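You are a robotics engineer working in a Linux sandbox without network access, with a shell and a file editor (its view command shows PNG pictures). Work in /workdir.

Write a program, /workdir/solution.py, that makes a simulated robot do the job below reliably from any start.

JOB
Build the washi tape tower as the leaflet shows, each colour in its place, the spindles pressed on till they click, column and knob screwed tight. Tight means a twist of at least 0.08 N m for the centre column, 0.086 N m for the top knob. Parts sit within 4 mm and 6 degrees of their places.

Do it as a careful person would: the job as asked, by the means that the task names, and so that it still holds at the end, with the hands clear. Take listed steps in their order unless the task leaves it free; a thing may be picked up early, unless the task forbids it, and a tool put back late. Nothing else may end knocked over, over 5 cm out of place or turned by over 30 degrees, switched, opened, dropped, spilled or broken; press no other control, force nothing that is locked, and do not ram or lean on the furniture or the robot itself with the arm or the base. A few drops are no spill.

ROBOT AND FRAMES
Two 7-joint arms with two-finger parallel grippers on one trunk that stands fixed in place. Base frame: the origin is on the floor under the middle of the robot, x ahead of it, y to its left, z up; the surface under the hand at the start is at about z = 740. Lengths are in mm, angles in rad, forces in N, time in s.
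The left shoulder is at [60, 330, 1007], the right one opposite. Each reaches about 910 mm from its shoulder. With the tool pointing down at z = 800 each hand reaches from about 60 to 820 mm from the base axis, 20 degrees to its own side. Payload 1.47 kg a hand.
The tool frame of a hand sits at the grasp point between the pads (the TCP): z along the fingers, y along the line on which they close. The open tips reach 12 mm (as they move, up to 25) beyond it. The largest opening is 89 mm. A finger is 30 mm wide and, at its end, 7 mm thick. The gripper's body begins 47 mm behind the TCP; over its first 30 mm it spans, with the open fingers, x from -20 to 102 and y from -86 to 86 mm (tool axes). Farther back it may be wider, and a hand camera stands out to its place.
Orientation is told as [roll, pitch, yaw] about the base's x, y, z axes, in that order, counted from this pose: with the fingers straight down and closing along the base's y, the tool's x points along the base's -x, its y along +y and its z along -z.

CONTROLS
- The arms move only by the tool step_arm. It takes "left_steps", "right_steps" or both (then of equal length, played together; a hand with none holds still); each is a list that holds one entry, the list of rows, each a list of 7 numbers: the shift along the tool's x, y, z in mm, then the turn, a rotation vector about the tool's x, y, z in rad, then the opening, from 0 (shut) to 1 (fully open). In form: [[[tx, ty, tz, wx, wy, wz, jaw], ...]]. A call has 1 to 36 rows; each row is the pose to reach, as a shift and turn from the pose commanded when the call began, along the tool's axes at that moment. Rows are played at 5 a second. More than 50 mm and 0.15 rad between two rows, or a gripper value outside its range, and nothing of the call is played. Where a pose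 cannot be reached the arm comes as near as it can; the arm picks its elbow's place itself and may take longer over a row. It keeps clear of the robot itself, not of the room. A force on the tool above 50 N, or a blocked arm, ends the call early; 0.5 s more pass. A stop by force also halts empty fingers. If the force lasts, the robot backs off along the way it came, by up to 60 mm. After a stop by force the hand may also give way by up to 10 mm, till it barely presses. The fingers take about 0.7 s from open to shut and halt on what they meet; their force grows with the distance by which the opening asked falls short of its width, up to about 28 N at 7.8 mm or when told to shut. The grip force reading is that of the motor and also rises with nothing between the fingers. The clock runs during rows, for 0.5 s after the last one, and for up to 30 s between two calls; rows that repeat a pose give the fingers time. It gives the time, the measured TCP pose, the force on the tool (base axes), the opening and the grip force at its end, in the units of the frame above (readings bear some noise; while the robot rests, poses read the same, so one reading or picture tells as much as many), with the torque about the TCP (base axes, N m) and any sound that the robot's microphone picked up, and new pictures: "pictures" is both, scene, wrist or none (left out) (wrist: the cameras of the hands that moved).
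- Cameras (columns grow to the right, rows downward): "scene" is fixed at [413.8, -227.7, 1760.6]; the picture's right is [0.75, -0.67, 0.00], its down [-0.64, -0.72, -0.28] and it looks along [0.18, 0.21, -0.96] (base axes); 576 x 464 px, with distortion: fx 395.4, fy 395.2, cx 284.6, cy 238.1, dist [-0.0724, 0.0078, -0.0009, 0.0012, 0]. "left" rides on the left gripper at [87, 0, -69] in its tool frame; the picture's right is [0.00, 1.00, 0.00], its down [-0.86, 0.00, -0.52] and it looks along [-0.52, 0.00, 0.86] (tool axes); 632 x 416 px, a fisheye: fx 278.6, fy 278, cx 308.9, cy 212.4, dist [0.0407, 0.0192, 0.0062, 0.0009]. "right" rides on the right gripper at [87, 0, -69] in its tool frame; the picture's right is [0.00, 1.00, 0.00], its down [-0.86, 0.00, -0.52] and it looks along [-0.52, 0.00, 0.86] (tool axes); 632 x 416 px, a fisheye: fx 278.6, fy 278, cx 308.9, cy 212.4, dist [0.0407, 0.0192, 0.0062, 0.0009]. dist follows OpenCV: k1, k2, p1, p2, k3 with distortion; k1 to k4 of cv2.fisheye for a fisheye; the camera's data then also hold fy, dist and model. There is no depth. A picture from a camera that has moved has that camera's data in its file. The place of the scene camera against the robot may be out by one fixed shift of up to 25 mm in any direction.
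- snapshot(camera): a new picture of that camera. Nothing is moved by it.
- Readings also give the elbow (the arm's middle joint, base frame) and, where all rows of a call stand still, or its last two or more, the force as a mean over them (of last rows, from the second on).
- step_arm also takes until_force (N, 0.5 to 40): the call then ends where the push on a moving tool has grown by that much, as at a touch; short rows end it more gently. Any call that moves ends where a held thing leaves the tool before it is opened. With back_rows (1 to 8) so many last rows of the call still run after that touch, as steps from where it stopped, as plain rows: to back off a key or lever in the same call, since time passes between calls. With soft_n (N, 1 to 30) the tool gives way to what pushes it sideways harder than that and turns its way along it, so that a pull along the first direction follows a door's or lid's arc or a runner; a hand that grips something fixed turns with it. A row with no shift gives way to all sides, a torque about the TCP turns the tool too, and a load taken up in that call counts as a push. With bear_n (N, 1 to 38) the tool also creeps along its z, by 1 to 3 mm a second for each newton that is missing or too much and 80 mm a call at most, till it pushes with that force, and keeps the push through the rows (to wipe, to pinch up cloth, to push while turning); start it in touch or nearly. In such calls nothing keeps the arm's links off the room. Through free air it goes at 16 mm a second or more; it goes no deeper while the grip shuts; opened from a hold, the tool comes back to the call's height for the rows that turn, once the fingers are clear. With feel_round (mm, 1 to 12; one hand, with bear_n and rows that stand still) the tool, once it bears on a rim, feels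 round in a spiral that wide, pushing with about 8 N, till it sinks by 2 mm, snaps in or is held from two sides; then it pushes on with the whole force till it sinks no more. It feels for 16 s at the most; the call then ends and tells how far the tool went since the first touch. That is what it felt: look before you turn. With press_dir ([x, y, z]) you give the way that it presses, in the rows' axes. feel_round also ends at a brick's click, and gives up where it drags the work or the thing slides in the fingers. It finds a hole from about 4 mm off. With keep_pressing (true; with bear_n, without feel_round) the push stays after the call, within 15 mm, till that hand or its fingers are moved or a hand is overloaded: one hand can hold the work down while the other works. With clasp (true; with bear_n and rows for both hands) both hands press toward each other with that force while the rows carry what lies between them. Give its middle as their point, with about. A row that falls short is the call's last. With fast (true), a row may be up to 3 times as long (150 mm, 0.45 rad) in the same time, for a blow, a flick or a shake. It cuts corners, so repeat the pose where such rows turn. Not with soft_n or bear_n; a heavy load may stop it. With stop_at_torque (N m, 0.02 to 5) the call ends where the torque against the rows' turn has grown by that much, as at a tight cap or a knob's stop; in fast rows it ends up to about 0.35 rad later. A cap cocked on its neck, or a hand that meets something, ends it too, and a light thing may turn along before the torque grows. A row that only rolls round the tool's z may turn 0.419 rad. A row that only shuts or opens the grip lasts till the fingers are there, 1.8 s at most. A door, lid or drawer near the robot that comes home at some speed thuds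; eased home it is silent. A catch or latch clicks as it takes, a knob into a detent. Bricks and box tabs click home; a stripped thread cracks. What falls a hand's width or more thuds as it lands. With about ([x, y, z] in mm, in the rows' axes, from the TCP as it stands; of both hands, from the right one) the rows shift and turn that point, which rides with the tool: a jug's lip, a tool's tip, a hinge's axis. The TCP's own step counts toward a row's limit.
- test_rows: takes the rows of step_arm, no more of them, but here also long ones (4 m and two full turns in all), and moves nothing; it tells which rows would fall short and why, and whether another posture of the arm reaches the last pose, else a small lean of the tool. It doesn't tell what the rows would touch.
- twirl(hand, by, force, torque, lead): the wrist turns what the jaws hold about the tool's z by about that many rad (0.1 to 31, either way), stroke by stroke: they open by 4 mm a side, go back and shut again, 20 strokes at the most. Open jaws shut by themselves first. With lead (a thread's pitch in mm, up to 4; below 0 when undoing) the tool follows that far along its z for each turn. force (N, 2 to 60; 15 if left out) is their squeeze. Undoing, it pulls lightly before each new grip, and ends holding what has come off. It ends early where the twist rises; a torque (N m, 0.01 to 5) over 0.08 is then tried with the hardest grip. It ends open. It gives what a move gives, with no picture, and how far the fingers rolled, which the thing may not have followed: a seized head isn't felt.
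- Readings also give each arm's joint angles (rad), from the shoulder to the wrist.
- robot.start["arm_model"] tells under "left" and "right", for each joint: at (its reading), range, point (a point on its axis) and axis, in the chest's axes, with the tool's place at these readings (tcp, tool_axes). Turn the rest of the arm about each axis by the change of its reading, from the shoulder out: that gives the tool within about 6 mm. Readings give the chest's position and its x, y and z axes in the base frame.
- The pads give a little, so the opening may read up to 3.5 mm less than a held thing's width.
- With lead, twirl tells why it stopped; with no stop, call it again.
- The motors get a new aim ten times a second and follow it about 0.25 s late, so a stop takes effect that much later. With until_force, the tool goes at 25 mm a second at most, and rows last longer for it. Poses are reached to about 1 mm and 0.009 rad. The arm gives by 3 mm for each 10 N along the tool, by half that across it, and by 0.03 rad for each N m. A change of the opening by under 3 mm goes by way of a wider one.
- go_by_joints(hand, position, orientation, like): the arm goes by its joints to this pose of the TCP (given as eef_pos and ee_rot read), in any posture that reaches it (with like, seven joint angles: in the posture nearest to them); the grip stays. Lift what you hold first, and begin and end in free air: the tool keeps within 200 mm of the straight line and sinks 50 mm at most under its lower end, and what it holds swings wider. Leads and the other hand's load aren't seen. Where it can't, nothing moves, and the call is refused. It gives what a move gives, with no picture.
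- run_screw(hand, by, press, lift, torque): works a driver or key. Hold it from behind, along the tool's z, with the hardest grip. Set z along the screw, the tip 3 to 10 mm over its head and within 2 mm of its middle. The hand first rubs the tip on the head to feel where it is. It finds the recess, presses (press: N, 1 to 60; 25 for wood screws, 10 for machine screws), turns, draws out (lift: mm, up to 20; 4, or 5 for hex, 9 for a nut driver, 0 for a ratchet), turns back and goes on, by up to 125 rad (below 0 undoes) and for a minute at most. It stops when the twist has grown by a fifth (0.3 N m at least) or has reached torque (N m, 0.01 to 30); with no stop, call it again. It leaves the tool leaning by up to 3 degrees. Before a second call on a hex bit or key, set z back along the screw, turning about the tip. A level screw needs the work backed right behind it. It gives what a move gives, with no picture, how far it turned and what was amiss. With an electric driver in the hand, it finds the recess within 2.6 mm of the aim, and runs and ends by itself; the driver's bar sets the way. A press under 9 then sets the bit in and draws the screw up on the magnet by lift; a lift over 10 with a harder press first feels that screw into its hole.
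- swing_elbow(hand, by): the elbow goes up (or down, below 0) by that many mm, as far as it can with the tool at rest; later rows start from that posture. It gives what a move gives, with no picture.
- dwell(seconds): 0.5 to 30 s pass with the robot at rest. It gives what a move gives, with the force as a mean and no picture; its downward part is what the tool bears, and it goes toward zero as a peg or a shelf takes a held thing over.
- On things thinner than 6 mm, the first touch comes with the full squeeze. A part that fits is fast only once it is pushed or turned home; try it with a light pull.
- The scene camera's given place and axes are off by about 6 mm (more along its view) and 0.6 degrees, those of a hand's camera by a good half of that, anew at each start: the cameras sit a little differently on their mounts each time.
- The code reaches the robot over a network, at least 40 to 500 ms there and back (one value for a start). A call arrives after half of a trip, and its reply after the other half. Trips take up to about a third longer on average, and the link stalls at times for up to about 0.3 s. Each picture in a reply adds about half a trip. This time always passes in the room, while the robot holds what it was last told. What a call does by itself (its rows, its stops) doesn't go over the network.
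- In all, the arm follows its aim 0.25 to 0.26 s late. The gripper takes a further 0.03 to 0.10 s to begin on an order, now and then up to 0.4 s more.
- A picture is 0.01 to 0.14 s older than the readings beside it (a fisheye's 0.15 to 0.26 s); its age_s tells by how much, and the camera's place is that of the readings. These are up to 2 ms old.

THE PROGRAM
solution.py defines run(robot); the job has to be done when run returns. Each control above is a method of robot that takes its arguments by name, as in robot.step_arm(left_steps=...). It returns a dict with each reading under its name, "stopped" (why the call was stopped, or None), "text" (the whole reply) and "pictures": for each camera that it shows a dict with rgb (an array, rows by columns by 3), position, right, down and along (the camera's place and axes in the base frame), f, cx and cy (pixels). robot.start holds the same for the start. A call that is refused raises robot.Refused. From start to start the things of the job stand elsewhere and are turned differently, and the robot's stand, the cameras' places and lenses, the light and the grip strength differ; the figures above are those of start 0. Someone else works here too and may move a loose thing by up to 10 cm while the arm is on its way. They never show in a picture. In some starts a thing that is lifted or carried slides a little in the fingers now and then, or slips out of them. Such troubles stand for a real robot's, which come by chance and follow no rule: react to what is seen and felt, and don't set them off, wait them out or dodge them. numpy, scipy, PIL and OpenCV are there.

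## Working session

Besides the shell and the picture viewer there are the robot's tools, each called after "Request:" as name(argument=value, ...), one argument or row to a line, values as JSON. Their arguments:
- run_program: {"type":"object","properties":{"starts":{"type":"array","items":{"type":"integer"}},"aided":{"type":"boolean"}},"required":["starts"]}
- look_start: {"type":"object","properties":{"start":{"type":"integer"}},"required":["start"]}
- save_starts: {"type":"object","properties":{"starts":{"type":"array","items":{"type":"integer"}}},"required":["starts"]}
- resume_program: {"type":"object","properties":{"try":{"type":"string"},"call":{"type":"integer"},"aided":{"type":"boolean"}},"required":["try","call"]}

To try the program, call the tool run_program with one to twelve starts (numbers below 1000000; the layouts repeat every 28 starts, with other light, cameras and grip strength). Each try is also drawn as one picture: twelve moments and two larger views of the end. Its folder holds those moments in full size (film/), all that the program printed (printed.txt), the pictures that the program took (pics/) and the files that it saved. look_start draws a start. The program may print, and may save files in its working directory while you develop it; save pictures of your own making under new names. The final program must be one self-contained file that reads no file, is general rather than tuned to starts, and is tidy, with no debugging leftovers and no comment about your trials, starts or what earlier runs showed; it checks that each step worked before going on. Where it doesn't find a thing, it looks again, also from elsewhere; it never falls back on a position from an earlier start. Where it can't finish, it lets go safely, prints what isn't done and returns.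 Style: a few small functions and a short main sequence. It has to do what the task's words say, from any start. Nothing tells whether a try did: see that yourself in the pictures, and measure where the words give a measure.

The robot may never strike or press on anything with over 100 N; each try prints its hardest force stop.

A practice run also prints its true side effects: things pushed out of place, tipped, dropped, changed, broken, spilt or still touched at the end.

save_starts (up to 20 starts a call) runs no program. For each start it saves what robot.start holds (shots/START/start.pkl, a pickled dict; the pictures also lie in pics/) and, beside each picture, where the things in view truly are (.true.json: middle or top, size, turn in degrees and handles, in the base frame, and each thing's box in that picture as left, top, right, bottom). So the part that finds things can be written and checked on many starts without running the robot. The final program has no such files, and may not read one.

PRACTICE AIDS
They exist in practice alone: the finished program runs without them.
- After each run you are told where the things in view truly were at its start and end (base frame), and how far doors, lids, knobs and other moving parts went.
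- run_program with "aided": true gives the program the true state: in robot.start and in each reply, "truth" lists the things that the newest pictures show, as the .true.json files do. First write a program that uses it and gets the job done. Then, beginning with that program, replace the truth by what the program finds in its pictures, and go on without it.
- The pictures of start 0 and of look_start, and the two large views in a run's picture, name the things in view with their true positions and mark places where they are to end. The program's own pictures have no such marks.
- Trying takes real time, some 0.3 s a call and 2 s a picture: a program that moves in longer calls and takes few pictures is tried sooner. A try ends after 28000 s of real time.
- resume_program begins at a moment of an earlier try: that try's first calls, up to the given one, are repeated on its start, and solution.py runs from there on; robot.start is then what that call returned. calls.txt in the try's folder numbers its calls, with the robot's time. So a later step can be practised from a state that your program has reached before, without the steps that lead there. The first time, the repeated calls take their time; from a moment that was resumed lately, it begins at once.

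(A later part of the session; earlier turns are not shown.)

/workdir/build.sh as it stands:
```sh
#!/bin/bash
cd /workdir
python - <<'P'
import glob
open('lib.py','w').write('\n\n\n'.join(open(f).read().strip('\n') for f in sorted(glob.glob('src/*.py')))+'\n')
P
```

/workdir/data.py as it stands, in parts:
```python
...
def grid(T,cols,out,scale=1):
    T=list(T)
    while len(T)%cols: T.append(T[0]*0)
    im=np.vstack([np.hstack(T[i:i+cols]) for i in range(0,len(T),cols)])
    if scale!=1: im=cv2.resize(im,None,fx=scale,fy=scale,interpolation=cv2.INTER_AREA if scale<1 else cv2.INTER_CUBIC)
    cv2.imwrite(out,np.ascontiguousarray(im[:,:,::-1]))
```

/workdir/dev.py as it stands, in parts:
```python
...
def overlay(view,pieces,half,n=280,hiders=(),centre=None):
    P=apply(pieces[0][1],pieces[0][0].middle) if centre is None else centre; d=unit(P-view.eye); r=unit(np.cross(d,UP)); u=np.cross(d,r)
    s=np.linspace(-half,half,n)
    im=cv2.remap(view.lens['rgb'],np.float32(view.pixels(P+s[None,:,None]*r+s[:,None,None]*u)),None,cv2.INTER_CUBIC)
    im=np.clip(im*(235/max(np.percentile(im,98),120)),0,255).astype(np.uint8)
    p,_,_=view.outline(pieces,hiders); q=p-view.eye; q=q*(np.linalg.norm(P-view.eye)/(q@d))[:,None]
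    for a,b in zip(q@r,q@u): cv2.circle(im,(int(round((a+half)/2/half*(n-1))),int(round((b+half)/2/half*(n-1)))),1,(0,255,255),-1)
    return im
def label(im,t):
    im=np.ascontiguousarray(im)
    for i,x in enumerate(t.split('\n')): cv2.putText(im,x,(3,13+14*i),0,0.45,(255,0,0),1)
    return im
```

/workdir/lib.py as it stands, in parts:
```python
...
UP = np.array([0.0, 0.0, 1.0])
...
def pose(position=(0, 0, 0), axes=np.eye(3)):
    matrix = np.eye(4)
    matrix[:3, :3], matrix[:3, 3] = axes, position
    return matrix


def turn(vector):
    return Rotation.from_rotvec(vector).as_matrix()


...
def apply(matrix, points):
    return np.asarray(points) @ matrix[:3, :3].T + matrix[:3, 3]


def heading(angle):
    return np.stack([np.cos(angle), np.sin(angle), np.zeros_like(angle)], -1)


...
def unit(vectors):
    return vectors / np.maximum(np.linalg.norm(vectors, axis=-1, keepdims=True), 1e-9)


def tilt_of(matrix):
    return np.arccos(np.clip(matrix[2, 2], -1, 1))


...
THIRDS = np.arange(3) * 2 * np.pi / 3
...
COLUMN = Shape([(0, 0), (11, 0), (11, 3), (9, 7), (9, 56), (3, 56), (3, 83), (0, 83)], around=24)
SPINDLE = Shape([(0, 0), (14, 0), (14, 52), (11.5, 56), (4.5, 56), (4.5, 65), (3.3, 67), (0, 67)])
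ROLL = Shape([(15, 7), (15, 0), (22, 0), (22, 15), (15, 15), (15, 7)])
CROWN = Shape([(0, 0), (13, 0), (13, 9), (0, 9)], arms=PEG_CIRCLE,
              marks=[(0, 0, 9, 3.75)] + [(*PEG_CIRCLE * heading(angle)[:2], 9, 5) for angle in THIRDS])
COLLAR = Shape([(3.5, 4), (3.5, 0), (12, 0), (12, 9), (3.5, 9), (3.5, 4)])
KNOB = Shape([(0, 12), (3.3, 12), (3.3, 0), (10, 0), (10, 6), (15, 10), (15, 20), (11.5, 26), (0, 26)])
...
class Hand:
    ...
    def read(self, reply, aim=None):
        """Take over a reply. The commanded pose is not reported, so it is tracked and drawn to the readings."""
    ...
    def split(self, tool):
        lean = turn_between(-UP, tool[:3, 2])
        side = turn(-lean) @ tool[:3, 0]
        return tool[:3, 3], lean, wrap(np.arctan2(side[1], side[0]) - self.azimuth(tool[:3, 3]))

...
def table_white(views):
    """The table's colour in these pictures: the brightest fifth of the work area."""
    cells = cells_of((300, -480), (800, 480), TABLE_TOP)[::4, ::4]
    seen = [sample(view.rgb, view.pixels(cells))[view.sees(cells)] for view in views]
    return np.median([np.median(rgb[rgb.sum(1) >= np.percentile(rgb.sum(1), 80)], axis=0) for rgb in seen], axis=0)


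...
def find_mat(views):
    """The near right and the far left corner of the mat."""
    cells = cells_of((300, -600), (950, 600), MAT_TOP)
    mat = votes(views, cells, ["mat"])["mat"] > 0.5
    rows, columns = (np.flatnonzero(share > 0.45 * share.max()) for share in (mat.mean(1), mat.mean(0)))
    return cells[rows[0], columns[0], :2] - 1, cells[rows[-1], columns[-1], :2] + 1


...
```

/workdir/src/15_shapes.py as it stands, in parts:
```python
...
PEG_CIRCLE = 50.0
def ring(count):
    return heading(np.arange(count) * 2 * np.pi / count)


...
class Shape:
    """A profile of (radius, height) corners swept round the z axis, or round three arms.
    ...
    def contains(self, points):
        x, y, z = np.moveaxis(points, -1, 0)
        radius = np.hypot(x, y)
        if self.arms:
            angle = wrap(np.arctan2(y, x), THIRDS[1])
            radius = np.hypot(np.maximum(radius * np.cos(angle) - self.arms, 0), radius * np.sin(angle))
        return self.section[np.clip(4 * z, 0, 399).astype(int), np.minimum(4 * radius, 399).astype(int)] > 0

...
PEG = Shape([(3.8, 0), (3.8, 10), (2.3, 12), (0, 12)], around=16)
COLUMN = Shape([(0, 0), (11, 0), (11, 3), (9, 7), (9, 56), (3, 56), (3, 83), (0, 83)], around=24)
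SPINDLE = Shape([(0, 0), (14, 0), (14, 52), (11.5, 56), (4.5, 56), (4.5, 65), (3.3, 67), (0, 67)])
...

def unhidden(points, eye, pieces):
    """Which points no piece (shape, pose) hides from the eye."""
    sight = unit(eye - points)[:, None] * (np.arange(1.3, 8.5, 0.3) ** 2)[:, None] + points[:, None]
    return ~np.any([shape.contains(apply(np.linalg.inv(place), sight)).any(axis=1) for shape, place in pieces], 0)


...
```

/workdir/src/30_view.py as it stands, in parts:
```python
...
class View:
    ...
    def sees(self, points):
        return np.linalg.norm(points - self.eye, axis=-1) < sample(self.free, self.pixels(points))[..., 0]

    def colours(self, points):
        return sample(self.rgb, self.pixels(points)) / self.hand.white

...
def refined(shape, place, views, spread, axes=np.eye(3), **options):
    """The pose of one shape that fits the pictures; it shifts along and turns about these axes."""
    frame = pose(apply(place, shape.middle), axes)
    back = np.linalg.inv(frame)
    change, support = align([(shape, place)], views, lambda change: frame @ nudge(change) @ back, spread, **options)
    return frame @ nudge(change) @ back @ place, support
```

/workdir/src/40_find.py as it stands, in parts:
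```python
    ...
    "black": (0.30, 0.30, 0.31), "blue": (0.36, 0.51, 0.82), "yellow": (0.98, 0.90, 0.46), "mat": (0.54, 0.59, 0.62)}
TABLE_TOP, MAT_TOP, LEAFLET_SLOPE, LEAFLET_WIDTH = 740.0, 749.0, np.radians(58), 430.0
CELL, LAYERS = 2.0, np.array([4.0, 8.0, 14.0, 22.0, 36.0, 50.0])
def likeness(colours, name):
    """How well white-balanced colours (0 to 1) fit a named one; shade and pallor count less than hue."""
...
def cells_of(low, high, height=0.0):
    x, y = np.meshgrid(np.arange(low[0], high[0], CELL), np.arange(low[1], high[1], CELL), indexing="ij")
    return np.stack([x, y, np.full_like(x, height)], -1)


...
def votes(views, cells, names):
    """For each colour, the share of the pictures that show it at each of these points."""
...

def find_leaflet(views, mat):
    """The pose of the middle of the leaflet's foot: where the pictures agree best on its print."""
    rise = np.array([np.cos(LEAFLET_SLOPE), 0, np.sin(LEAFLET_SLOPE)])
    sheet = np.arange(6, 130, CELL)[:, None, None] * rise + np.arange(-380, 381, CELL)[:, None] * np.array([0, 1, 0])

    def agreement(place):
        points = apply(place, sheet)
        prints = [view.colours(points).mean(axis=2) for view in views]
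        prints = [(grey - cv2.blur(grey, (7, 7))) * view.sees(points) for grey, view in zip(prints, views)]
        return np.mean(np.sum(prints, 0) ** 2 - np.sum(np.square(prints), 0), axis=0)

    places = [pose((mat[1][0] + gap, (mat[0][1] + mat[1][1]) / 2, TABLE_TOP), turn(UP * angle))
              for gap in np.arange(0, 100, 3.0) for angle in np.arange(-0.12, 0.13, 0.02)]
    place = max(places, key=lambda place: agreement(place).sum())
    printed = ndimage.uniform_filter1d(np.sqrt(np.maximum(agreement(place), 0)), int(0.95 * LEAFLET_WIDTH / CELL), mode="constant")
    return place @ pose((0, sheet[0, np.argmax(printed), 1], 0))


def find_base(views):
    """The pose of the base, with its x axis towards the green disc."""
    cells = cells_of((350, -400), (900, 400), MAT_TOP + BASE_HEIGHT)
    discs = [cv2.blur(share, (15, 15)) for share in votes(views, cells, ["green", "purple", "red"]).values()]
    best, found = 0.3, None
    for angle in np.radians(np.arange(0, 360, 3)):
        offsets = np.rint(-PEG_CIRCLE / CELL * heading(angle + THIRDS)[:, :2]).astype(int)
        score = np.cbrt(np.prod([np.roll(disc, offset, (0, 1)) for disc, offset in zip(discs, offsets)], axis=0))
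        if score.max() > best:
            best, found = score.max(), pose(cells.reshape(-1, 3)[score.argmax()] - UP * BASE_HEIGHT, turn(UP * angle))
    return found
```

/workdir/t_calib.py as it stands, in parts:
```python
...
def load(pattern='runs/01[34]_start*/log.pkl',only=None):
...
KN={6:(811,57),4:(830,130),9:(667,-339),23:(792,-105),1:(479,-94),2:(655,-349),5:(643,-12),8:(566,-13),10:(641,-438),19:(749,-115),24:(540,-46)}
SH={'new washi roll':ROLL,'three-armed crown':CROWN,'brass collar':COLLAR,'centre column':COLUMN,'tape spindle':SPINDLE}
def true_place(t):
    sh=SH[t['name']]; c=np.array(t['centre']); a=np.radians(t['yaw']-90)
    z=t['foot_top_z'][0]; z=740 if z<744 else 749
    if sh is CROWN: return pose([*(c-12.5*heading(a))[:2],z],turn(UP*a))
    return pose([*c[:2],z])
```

View /workdir/view/a.png

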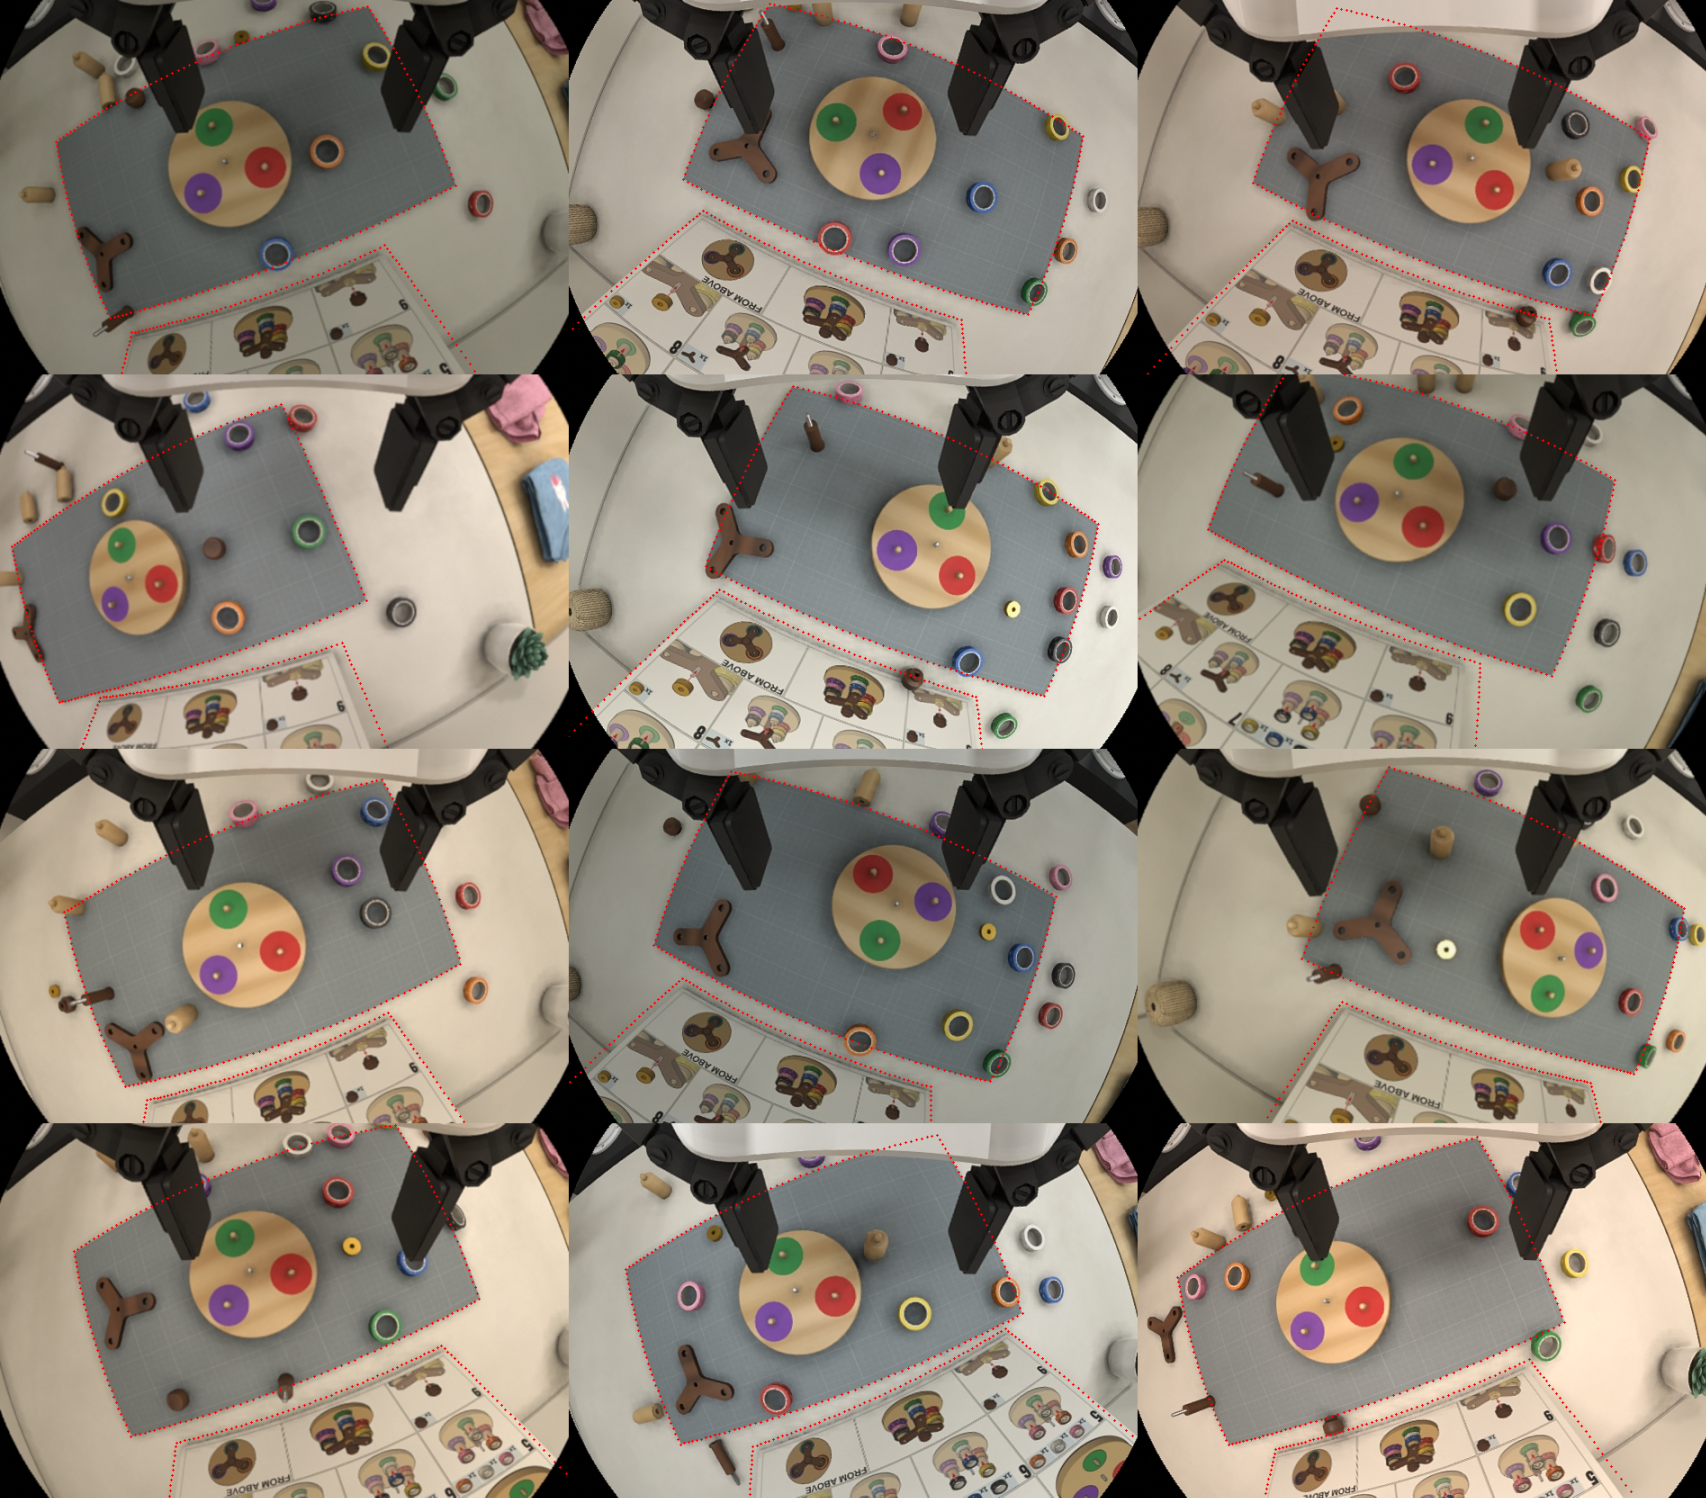

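```bash
cd /workdir && cat > t_slope.py <<'E'
from t_calib import *
from scipy.optimize import minimize
I=[]
for s,L,H,T,p in load(only=(1,4,6,23,9)):
    V=[l['view'] for l in L if l['tag']=='survey']
    for h in H.values(): h.white=table_white([v for v in V if v.hand is h])
    views=[v for v in V if v.tool[0,3]>600]; mat=find_mat(V)
    def pts(x,ts,ys):
        rise=np.array([np.cos(x[2]/100),0,np.sin(x[2]/100)])
        return apply(pose((x[0],y0,740),turn(UP*x[1]/100)),ts[:,None,None]*rise+ys[:,None]*np.array([0,1,0]))
    def f(x):
        points=pts(x,np.arange(15,200,2.),np.arange(-190,190,2.))
        prints = [view.colours(points).mean(axis=2) for view in views]
        prints = [(grey - cv2.blur(grey, (7, 7))) * view.sees(points) for grey, view in zip(prints, views)]
        return -np.mean(np.sum(prints, 0) ** 2 - np.sum(np.square(prints), 0))
    x0,y0,a={1:(819,-46,0),4:(810,-34,0),6:(812,-36,-2),23:(813,-27,0),9:(862,-46,4)}[s]
    r=minimize(f,[x0,a,101],method='Nelder-Mead',options=dict(initial_simplex=np.array([x0,a,101])+np.vstack([np.zeros(3),np.eye(3)*3]),xatol=.1,fatol=1e-7))
    print(s,r.x[0],np.degrees(r.x[1:]/100),r.fun,f([x0,a,101.2]))
    P=pts(r.x,np.arange(70,-20,-.5),np.arange(240,-240,-.5)); 
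    for v in views[1:3]:
        im=np.clip(v.colours(P)*230,0,255).astype(np.uint8); im[140,::6]=(255,0,0); im[::6,[480-430,480+430]]=(255,0,0); I.append(im)
grid(I,2,'view/a.png',0.9)
E
python t_slope.py
```

```text
1 821.6002951654344 [-0.14065861 60.41940321] -0.02353113330900669 -0.02024492
4 812.423571293617 [-0.17450714 60.37854272] -0.028077740222215652 -0.022389261
6 816.4666353284697 [-0.51776145 60.39472219] -0.024215850979089737 -0.019873502
9 865.4986450521357 [ 2.23795503 60.58802842] -0.016232719644904137 -0.015221466
23 815.5891447472014 [-0.27726208 60.55187181] -0.02683378756046295 -0.021933962
```

View /workdir/view/a.png

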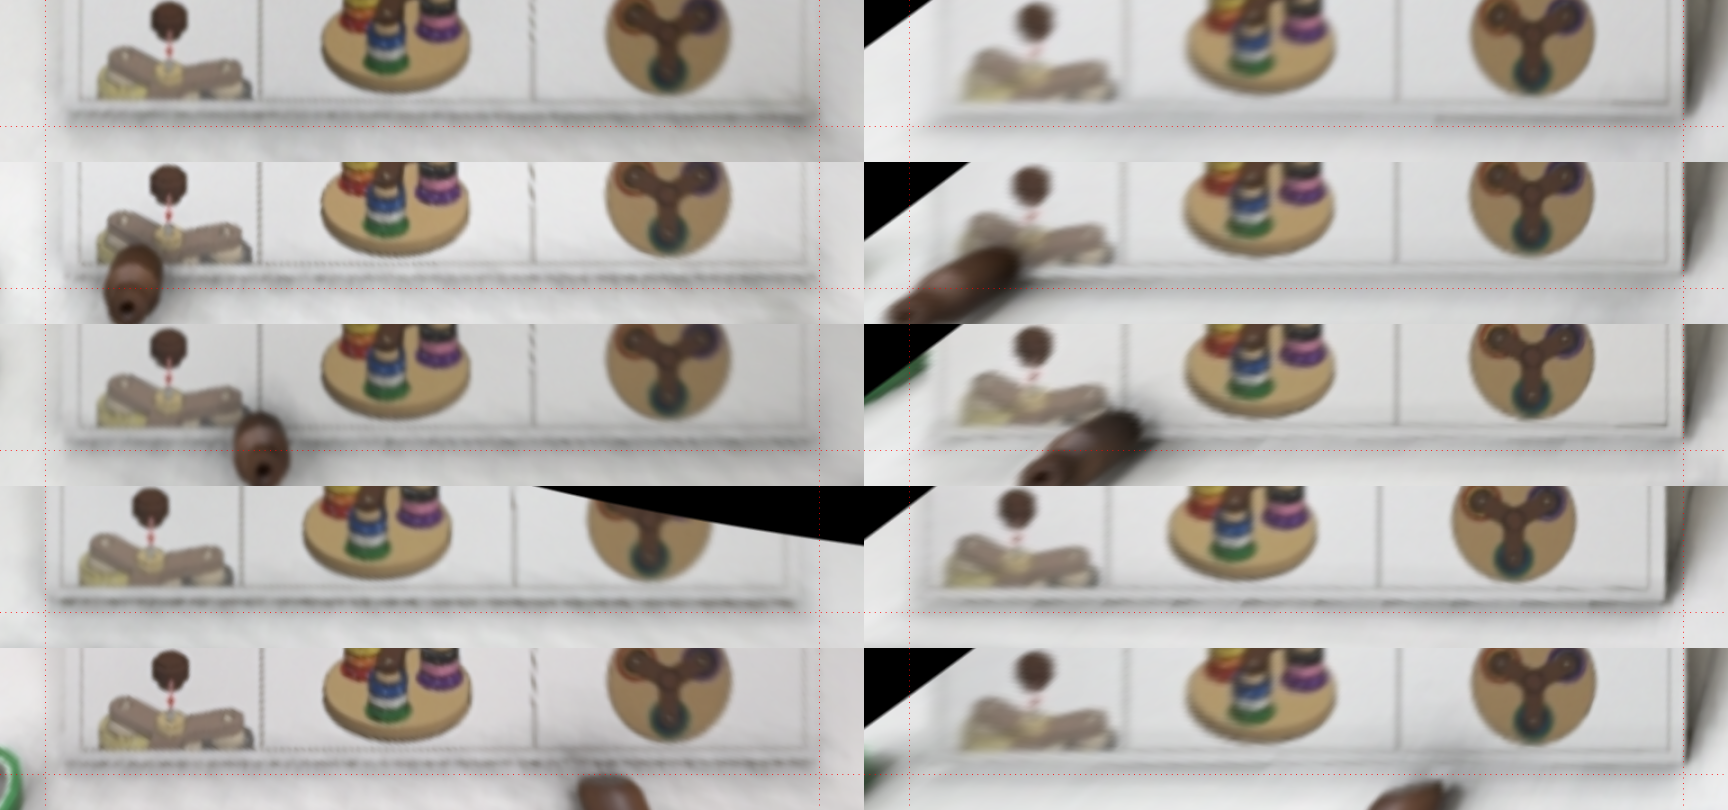

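```bash
cd /workdir && python - <<'E'
s=open('src/40_find.py').read()
s=s.replace("np.radians(58), 430.0","np.radians(60.4), 420.0")
a=s.index('def find_leaflet'); b=s.index('def find_base')
s=s[:a]+'''def find_leaflet(views, mat):
    """The pose of the middle of the leaflet's foot: where the pictures agree best on its print."""
    rise = np.array([np.cos(LEAFLET_SLOPE), 0, np.sin(LEAFLET_SLOPE)])
    sheet = np.arange(10, 110, 3.0)[:, None, None] * rise + np.arange(-360, 361, 3.0)[:, None] * np.array([0, 1, 0])

    def agreement(place):
        points = apply(place, sheet)
        prints = [view.colours(points).mean(axis=2) for view in views]
        prints = [(grey - cv2.blur(grey, (5, 5))) * view.sees(points) for grey, view in zip(prints, views)]
        return np.mean(np.sum(prints, 0) ** 2 - np.sum(np.square(prints), 0), axis=0)

    place = pose((mat[1][0] + 48, (mat[0][1] + mat[1][1]) / 2, TABLE_TOP))
    for gaps, angles in ((np.arange(-48, 49, 4), np.arange(-4, 5) * 0.03), (np.arange(-2, 3), np.arange(-2, 3) * 0.008)):
        place = max((place @ pose((gap, 0, 0), turn(UP * angle)) for gap in gaps for angle in angles),
                    key=lambda place: agreement(place).sum())
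    printed = ndimage.uniform_filter1d(np.sqrt(np.maximum(agreement(place), 0)), int(LEAFLET_WIDTH / 3) - 5, mode="constant")
    return place @ pose((0, sheet[0, np.argmax(printed), 1], 0))


'''+s[b:]
s=s.replace("cv2.blur(share, (15, 15))","cv2.GaussianBlur(share, (0, 0), 7)")
open('src/40_find.py','w').write(s)
E
cat > src/45_parts.py <<'E'
# ---------------------------------------------------------------- loose parts

def leaning(tilt, count):
    return [turn(UP * angle) @ turn([0, tilt, 0]) for angle in np.arange(count) * 2 * np.pi / count]


ATTITUDES = {
    COLUMN: [np.eye(3)] + leaning(np.pi / 2, 24), SPINDLE: [np.eye(3)] + leaning(np.pi / 2, 24),
    ROLL: [np.eye(3)] + leaning(0.3, 4) + leaning(np.pi / 2, 12)[:6],
    COLLAR: [np.eye(3)] + leaning(0.45, 4) + leaning(np.pi / 2, 8)[:4],
    CROWN: [turn(UP * angle) for angle in np.arange(20) * THIRDS[1] / 20],
    KNOB: [np.eye(3), turn([0, np.pi, 0])] + leaning(0.6, 4) + leaning(np.pi / 2, 8) + leaning(2.3, 6)}


class Part:
    def __init__(self, shape, colour, place, quality=1.0):
        self.shape, self.colour, self.place, self.quality = shape, colour, place, quality

    @property
    def middle(self):
        return apply(self.place, self.shape.middle)

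    @property
    def kind(self):
        return self.shape, self.colour

    def overlaps(self, other):
        return any(a.shape.contains(apply(np.linalg.inv(a.place) @ b.place, b.shape.skin)).mean() > 0.06
                   for a, b in ((self, other), (other, self))) or np.linalg.norm(self.middle - other.middle) < 17


def resting(shape, axes, point):
    """The pose of a shape in this attitude with its middle over a point of the ground."""
    lowest = ((shape.corners - shape.middle) @ axes[2]).min()
    return pose(point - UP * lowest - axes @ shape.middle, axes)


def stencil(shape, axes):
    """Weights for the layers of colour votes: positive inside the shape, negative close around it."""
    half = np.ceil((np.linalg.norm(shape.corners - shape.middle, axis=1).max() + 8) / CELL) * CELL
    cells = cells_of((-half, -half), (half + 1, half + 1)) + LAYERS[:, None, None, None] * UP
    inside = shape.contains(apply(np.linalg.inv(resting(shape, axes, np.zeros(3))), cells))
    near, far = (ndimage.binary_dilation(inside, np.ones((1, 3, 3)), steps) for steps in (2, 4))
    around = far & ~near
    return np.float32(inside / inside.sum() - around / around.sum())


def guesses(shape, shares, ground, count):
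    """Lists of likely poses for each of the places where the colour votes look most like the shape."""
    stencils = [stencil(shape, axes) for axes in ATTITUDES[shape]]
    scores = np.array([sum(cv2.filter2D(share, -1, layer) for share, layer in zip(shares, weights) if layer.any())
                       for weights in stencils])
    best = scores.max(axis=0) * np.isfinite(ground[..., 2])
    peaks = np.argwhere((best == ndimage.maximum_filter(best, 13)) & (best > 0.1))
    for row, column in sorted(peaks, key=lambda peak: -best[tuple(peak)])[:count]:
        window = np.s_[max(row - 3, 0):row + 4, max(column - 3, 0):column + 4]
        local = scores[:, window[0], window[1]].reshape(len(scores), -1)
        tries = {0, *np.argsort(-local.max(axis=1))[:len(scores) if shape is KNOB else 4]}
        yield [resting(shape, ATTITUDES[shape][k], np.r_[ground[window].reshape(-1, 3)[local[k].argmax(), :2], ground[row, column, 2]])
               for k in tries], best[row, column]


def colour_fit(shape, colour, place, views):
    """How well the visible surface of a shape at this pose has this colour."""
    coloured = (np.hypot(*shape.skin[:, :2].T) > {ROLL: 18, COLUMN: 5}.get(shape, 0))
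    points, normals = apply(place, shape.skin[coloured]), shape.normals[coloured] @ place[:3, :3].T
    total, weight = 0.0, 1e-6
    for view in views:
        facing = np.maximum(np.sum(unit(view.eye - points) * normals, axis=1), 0) * view.sees(points)
        total, weight = total + facing @ likeness(view.colours(points), colour), weight + facing.sum()
    return total / weight


def best_views(views, point, count=3):
    around = point + np.vstack([25 * ring(6), [0, 0, 0]])
    return sorted((view for view in views if view.sees(around).mean() > 0.5),
                  key=lambda view: np.linalg.norm(view.eye - point) / view.sees(around).mean() ** 2)[:count]


def fitted(shape, colour, places, views):
    """The part that results from the best of these first guesses."""
    views = best_views(views, apply(places[0], shape.middle))
    tries = [refined(shape, place, views, [3, 3, 2, 0.15, 0.15, 0.15], reaches=(5, 3, 2)) for place in places]
    place, support = max(tries, key=lambda found: found[1])
    place, support = refined(shape, place, views, [2, 2, 1, 0.1, 0.1, 0.1], reaches=(3, 2, 2))
    part = Part(shape, colour, place, support * np.sqrt(colour_fit(shape, colour, place, views)))
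    part.support = support
    return part


def find_parts(views, kinds, ground):
    """Look for parts of these kinds (shape, colour) that rest on the given cells of ground."""
    shares = votes(views, np.nan_to_num(ground, nan=TABLE_TOP) + LAYERS[:, None, None, None] * UP, list({kind[1] for kind in kinds}))
    candidates = []
    for shape, colour in dict.fromkeys(kinds):
        for places, score in guesses(shape, shares[colour], ground, kinds.count((shape, colour)) + 2):
            candidates.append(fitted(shape, colour, places, views))
            candidates[-1].score = score
    return candidates
E
./build.sh; cat > t_find.py <<'E'
from t_calib import *
import sys
ROLLC='red orange yellow green white blue purple pink black'.split()
KINDS=[(COLUMN,'dark wood')]+[(SPINDLE,'light wood')]*3+[(ROLL,c) for c in ROLLC]+[(CROWN,'dark wood'),(COLLAR,'brass'),(KNOB,'dark wood')]
NAME={COLUMN:'column',SPINDLE:'spindle',ROLL:'roll',CROWN:'crown',COLLAR:'collar',KNOB:'knob'}
def truth_err(s,T,p):
    if p.shape is KNOB:
        return (np.linalg.norm(p.middle[:2]-KN[s])/3,0,0) if s in KN else (-1,0,0)
    c=p.middle
    if p.shape is CROWN: return min((np.linalg.norm(true_place(t)[:2,3]-p.middle[:2]),t['tilt'],p.middle[2]-t['centre'][2]) for t in T if SH.get(t['name']) is CROWN)
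    return min((np.linalg.norm(c[:2]-t['centre'][:2]),t['tilt'],c[2]-t['centre'][2]) for t in T if SH.get(t['name']) is p.shape)
if __name__=='__main__':
  for s,L,H,T,p in load(only=[int(a) for a in sys.argv[1:]]):
    V=[l['view'] for l in L if l['tag']=='survey']
    for h in H.values(): h.white=table_white([v for v in V if v.hand is h])
    t=time.time(); mat=find_mat(V); lf=find_leaflet([v for v in V if v.tool[0,3]>600],mat); t1=time.time()
    G=cells_of(mat[0]-(230,260),mat[1]+(130,260),740); G[np.all((G[...,:2]>mat[0])&(G[...,:2]<mat[1]),-1),2]=749
    q=apply(np.linalg.inv(lf),G); G[((q[...,0]>8)&(abs(q[...,1])<210))|(np.linalg.norm((G-p[:3,3])[...,:2],axis=-1)<90),2]=np.nan
    C=find_parts(V,KINDS,G); print('start',s,round(t1-t,1),round(time.time()-t1,1))
    for k in dict.fromkeys(KINDS):
        print(f'  {NAME[k[0]]:7s} {k[1][:6]:6s}',' | '.join('%s sc%.2f su%.2f q%.2f e%.1f dz%.1f t%d/%d'%('OK' if truth_err(s,T,c)[0]<5 else '--',c.score,c.support,c.quality,truth_err(s,T,c)[0],truth_err(s,T,c)[2],np.degrees(tilt_of(c.place)),truth_err(s,T,c)[1]) for c in C if c.kind==k))
E
python t_find.py 1 6
```

```text
start 1 3.6 22.1
  column  dark w OK sc0.46 su0.70 q0.53 e0.3 dz1.2 t0/0 | -- sc0.37 su0.34 q0.21 e13.9 dz-10.1 t1/0 | -- sc0.34 su0.25 q0.14 e332.8 dz-32.2 t92/0
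  spindle light  OK sc0.50 su0.64 q0.56 e0.7 dz-0.1 t0/0 | -- sc0.48 su0.42 q0.34 e5.7 dz-1.4 t10/0 | OK sc0.42 su0.51 q0.44 e0.7 dz-0.2 t90/90 | -- sc0.19 su0.31 q0.18 e485.7 dz2.7 t93/90 | -- sc0.16 su0.33 q0.13 e193.0 dz-12.9 t87/0
  roll    red    OK sc0.34 su0.62 q0.44 e0.3 dz1.6 t2/0
  roll    orange OK sc0.39 su0.68 q0.55 e0.6 dz1.0 t1/0 | -- sc0.12 su0.26 q0.15 e76.4 dz15.9 t90/0
  roll    yellow OK sc0.45 su0.71 q0.58 e0.5 dz1.1 t1/0
  roll    green  OK sc0.33 su0.70 q0.52 e0.8 dz1.6 t3/0
  roll    white  OK sc0.32 su0.48 q0.32 e3.4 dz0.7 t15/0 | -- sc0.27 su0.13 q0.08 e345.1 dz8.3 t89/19 | -- sc0.26 su0.02 q0.02 e342.9 dz6.6 t16/0
  roll    blue   OK sc0.35 su0.63 q0.53 e1.0 dz0.5 t2/0
  roll    purple OK sc0.34 su0.65 q0.45 e0.3 dz0.3 t3/0
  roll    pink   OK sc0.39 su0.38 q0.29 e1.5 dz-0.2 t18/20
  roll    black  OK sc0.18 su0.50 q0.33 e0.7 dz0.8 t18/19 | -- sc0.14 su0.26 q0.08 e7.4 dz16.4 t91/0 | -- sc0.13 su0.31 q0.13 e80.2 dz11.1 t12/0
  crown   dark w OK sc0.50 su0.74 q0.47 e0.2 dz0.8 t0/0 | -- sc0.18 su0.20 q0.08 e247.3 dz-10.1 t3/0 | -- sc0.16 su0.14 q0.05 e255.3 dz0.8 t0/0
  collar  brass  OK sc0.61 su0.78 q0.62 e0.1 dz0.3 t6/0 | -- sc0.21 su0.37 q0.17 e201.6 dz19.7 t75/0 | -- sc0.18 su0.34 q0.15 e191.9 dz17.8 t90/0
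  knob    dark w OK sc0.52 su0.80 q0.62 e0.8 dz0.0 t0/0 | -- sc0.42 su0.26 q0.17 e110.5 dz0.0 t87/0 | -- sc0.34 su0.34 q0.22 e72.5 dz0.0 t86/0
start 6 3.1 23.2
  column  dark w OK sc0.47 su0.70 q0.49 e0.5 dz0.9 t0/0 | -- sc0.34 su0.28 q0.20 e206.7 dz-30.0 t87/0 | -- sc0.33 su0.22 q0.16 e236.6 dz-30.5 t90/0
  spindle light  OK sc0.52 su0.74 q0.67 e0.3 dz0.5 t0/0 | OK sc0.51 su0.76 q0.67 e0.7 dz-0.5 t0/0 | OK sc0.51 su0.66 q0.60 e0.3 dz-0.5 t0/0 | -- sc0.19 su0.34 q0.19 e374.1 dz-27.9 t87/0 | -- sc0.17 su0.31 q0.19 e368.3 dz-26.3 t87/0
  roll    red    OK sc0.34 su0.71 q0.54 e0.2 dz0.6 t1/0
  roll    orange OK sc0.39 su0.73 q0.53 e0.1 dz0.8 t1/0
  roll    yellow OK sc0.40 su0.73 q0.59 e0.4 dz0.8 t0/0 | -- sc0.14 su0.19 q0.07 e104.3 dz15.4 t91/0
  roll    green  OK sc0.40 su0.67 q0.51 e0.6 dz0.5 t2/0
  roll    white  -- sc0.28 su0.14 q0.10 e308.0 dz15.1 t91/0 | -- sc0.26 su0.02 q0.02 e239.3 dz0.5 t0/0 | -- sc0.23 su0.16 q0.13 e130.3 dz6.8 t95/0
  roll    blue   OK sc0.36 su0.68 q0.56 e0.3 dz0.8 t1/0
  roll    purple OK sc0.33 su0.72 q0.52 e0.7 dz0.4 t2/0
  roll    pink   OK sc0.35 su0.48 q0.37 e3.8 dz-7.0 t11/15
  roll    black  OK sc0.23 su0.65 q0.43 e0.6 dz0.2 t3/0 | -- sc0.15 su0.23 q0.10 e9.4 dz13.7 t88/0 | -- sc0.13 su0.25 q0.07 e10.1 dz13.3 t89/0
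  crown   dark w OK sc0.50 su0.76 q0.53 e0.2 dz0.8 t0/0 | -- sc0.13 su0.20 q0.07 e320.6 dz-8.7 t3/0 | -- sc0.12 su0.22 q0.09 e353.6 dz-7.4 t1/0
  collar  brass  OK sc0.55 su0.80 q0.68 e0.6 dz1.2 t2/0 | -- sc0.20 su0.35 q0.19 e186.4 dz9.8 t88/0 | -- sc0.17 su0.33 q0.17 e304.0 dz-5.4 t30/0
  knob    dark w OK sc0.49 su0.66 q0.53 e0.8 dz0.0 t128/0 | -- sc0.40 su0.35 q0.25 e119.4 dz0.0 t23/0 | -- sc0.32 su0.36 q0.24 e92.0 dz0.0 t91/0
```

```bash
cd /workdir && cat > t_dims2.py <<'E'
from t_calib import *
import sys
D={k:[] for k in('roll','spindle','column','collar','crown','knob')}
for s,L,H,T,p in load():
    items=[(t['name'].split()[-1],true_place(t)) for t in T if t['name'] in SH and t['tilt']==0]
    items+=[('knob',pose([*KN[s],z])) for z in [{1:749,2:740,5:749,8:749,19:749}.get(s)] if z]
    for n,pl in items:
        V=[l['view'] for l in L if np.linalg.norm(l['view'].eye-pl[:3,3])<270 and l['view'].sees(pl[:3,3]+ring(6)*25).all()]
        if len(V)>=(1 if n in('knob','column','crown') else 2): D[n].append([sorted(V,key=lambda v:np.linalg.norm(v.eye-pl[:3,3]))[:3],pl])
MK=dict(
 roll=(lambda ri,ro,h,core:Shape([(ri,7),(ri,0),(ro,0),(ro,h),(ri,h),(ri,7)],marks=[(0,0,h,core)]*0),[15,22,15,16.5]),
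 spindle=(lambda r,h1,r2,h2,pr,h3,r4,h4:Shape([(0,0),(r,0),(r,h1),(r2,h2),(pr,h2),(pr,h3),(r4,h4),(0,h4)]),[14,52,11.5,56,4.5,65,3.3,67]),
 column=(lambda rf,h1,h2,r,h3,sr,h4:Shape([(0,0),(rf,0),(rf,h1),(r,h2),(r,h3),(sr,h3),(sr,h4),(0,h4)],around=24),[11,3,7,9,56,3,83]),
 collar=(lambda ri,ro,h:Shape([(ri,4),(ri,0),(ro,0),(ro,h),(ri,h),(ri,4)]),[3.5,12,9]),
 crown=(lambda r,h,a,c,o:Shape([(0,0),(r,0),(r,h),(0,h)],arms=a,marks=[(0,0,h,c)]+[(*50*heading(t)[:2],h,o) for t in THIRDS]),[13,9,50,3.75,5]),
 knob=(lambda h1,r,h2,rt,h:Shape([(0,12),(3.3,12),(3.3,0),(10,0),(10,6),(r,h1),(r,h2),(rt,h),(0,h)]),[10,15,20,11.5,26]))
for n in sys.argv[1:]:
    mk,x=MK[n]; x=np.array(x,float); DD=D[n][:20]
    def ev(x):
        sh=mk(*x); return np.mean([refined(sh,pl,V,[1,1,.02,1e-4,1e-4,.02],reaches=(2,))[1] for V,pl in DD])
    for d in DD: d[1]=refined(mk(*x),d[1],d[0],[2,2,.02,1e-4,1e-4,.02],reaches=(5,3,2))[0]
    best=ev(x); print(n,len(DD),best)
    for st in(.5,.25,.12):
        for k in range(len(x)):
            for sg in(1,-1):
                ok=False
                while True:
                    y=x.copy(); y[k]+=sg*st; e=ev(y)
                    if e>best+1e-3: x,best,ok=y,e,True
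                    else: break
                if ok: break
    print('  ',x.round(2),best)
E
(python t_dims2.py roll spindle knob > view/o1.txt &  python t_dims2.py column collar crown > view/o2.txt; wait); cat view/o1.txt view/o2.txt
```

```text
roll 20 0.4804205439183368
   [15.37 21.38 15.12 16.5 ] 0.6591992043078111
spindle 20 0.6082525928117094
   [14.   51.75 11.5  56.    4.38 65.75  3.3  67.5 ] 0.6213291155178541
knob 5 0.4129740584892677
   [10.37 15.   21.62 12.   26.5 ] 0.48818342794187775
column 11 0.7112553647956219
   [10.87  3.   12.12  9.   56.5   3.   82.5 ] 0.7553248521539337
collar 11 0.6580490230799124
   [ 3.25 11.88  9.62] 0.7028390996859449
crown 12 0.7365089093447091
   [13.   9.5 50.   3.5  5. ] 0.7645519624696006
```

```bash
cd /workdir && python - <<'E'
s=open('src/15_shapes.py').read()
a=s.index('COLUMN = '); b=s.index('def unhidden')
s=s[:a]+'''COLUMN = Shape([(0, 0), (11, 0), (11, 3), (9, 10), (9, 56.2), (3, 56.2), (3, 82.6), (0, 82.6)], around=24)
SPINDLE = Shape([(0, 0), (14, 0), (14, 52), (11.5, 56), (4.4, 56), (4.4, 65.5), (3.3, 67.3), (0, 67.3)])
ROLL = Shape([(15.3, 7), (15.3, 0), (21.6, 0), (21.6, 15), (15.3, 15), (15.3, 7)])
CROWN = Shape([(0, 0), (13, 0), (13, 9.2), (0, 9.2)], arms=PEG_CIRCLE,
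              marks=[(0, 0, 9.2, 3.5)] + [(*PEG_CIRCLE * heading(angle)[:2], 9.2, 5) for angle in THIRDS])
COLLAR = Shape([(3.3, 4), (3.3, 0), (11.9, 0), (11.9, 9.2), (3.3, 9.2), (3.3, 4)])
KNOB = Shape([(0, 12), (3.3, 12), (3.3, 0), (10, 0), (10, 6), (15, 10.3), (15, 21.5), (12, 26.3), (0, 26.3)])


'''+s[b:]
open('src/15_shapes.py','w').write(s)
E
./build.sh; cat > t_ov.py <<'E'
from t_find import *
I=[];J=[]
for s,L,H,T,p in load(only=(1,2,4,5,6,9,23)):
    for h in H.values(): h.white=table_white([l['view'] for l in L if l['tag']=='survey' and l['side']==h.side])
    P=np.array([*KN[s],758.]); V=best_views([l['view'] for l in L],P,2)
    k=fitted(KNOB,'dark wood',[resting(KNOB,a,P*[1,1,0]+[0,0,745]) for a in ATTITUDES[KNOB]],V)
    if s!=5: I+=[label(overlay(v,[(KNOB,k.place)],24),f'{s} t{np.degrees(tilt_of(k.place)):.0f} su{k.support:.2f} z{k.middle[2]:.1f}') for v in V]
    for t in [t for t in T if 'roll' in t['name'] and t['tilt']>0][:2]:
        P=np.array(t['centre']); V=best_views([l['view'] for l in L],P,2)
        k=fitted(ROLL,'red',[resting(ROLL,a,P*[1,1,0]+[0,0,741]) for a in ATTITUDES[ROLL][:5]],V)
        J+=[label(overlay(v,[(ROLL,k.place)],30),f'{s} t{np.degrees(tilt_of(k.place)):.0f}/{t["tilt"]} su{k.support:.2f} {(k.middle-P).round(1)}') for v in V]
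grid(I[:12]+J[:18],6,'view/a.png')
E
python t_ov.py
```

```text
(no output)
```

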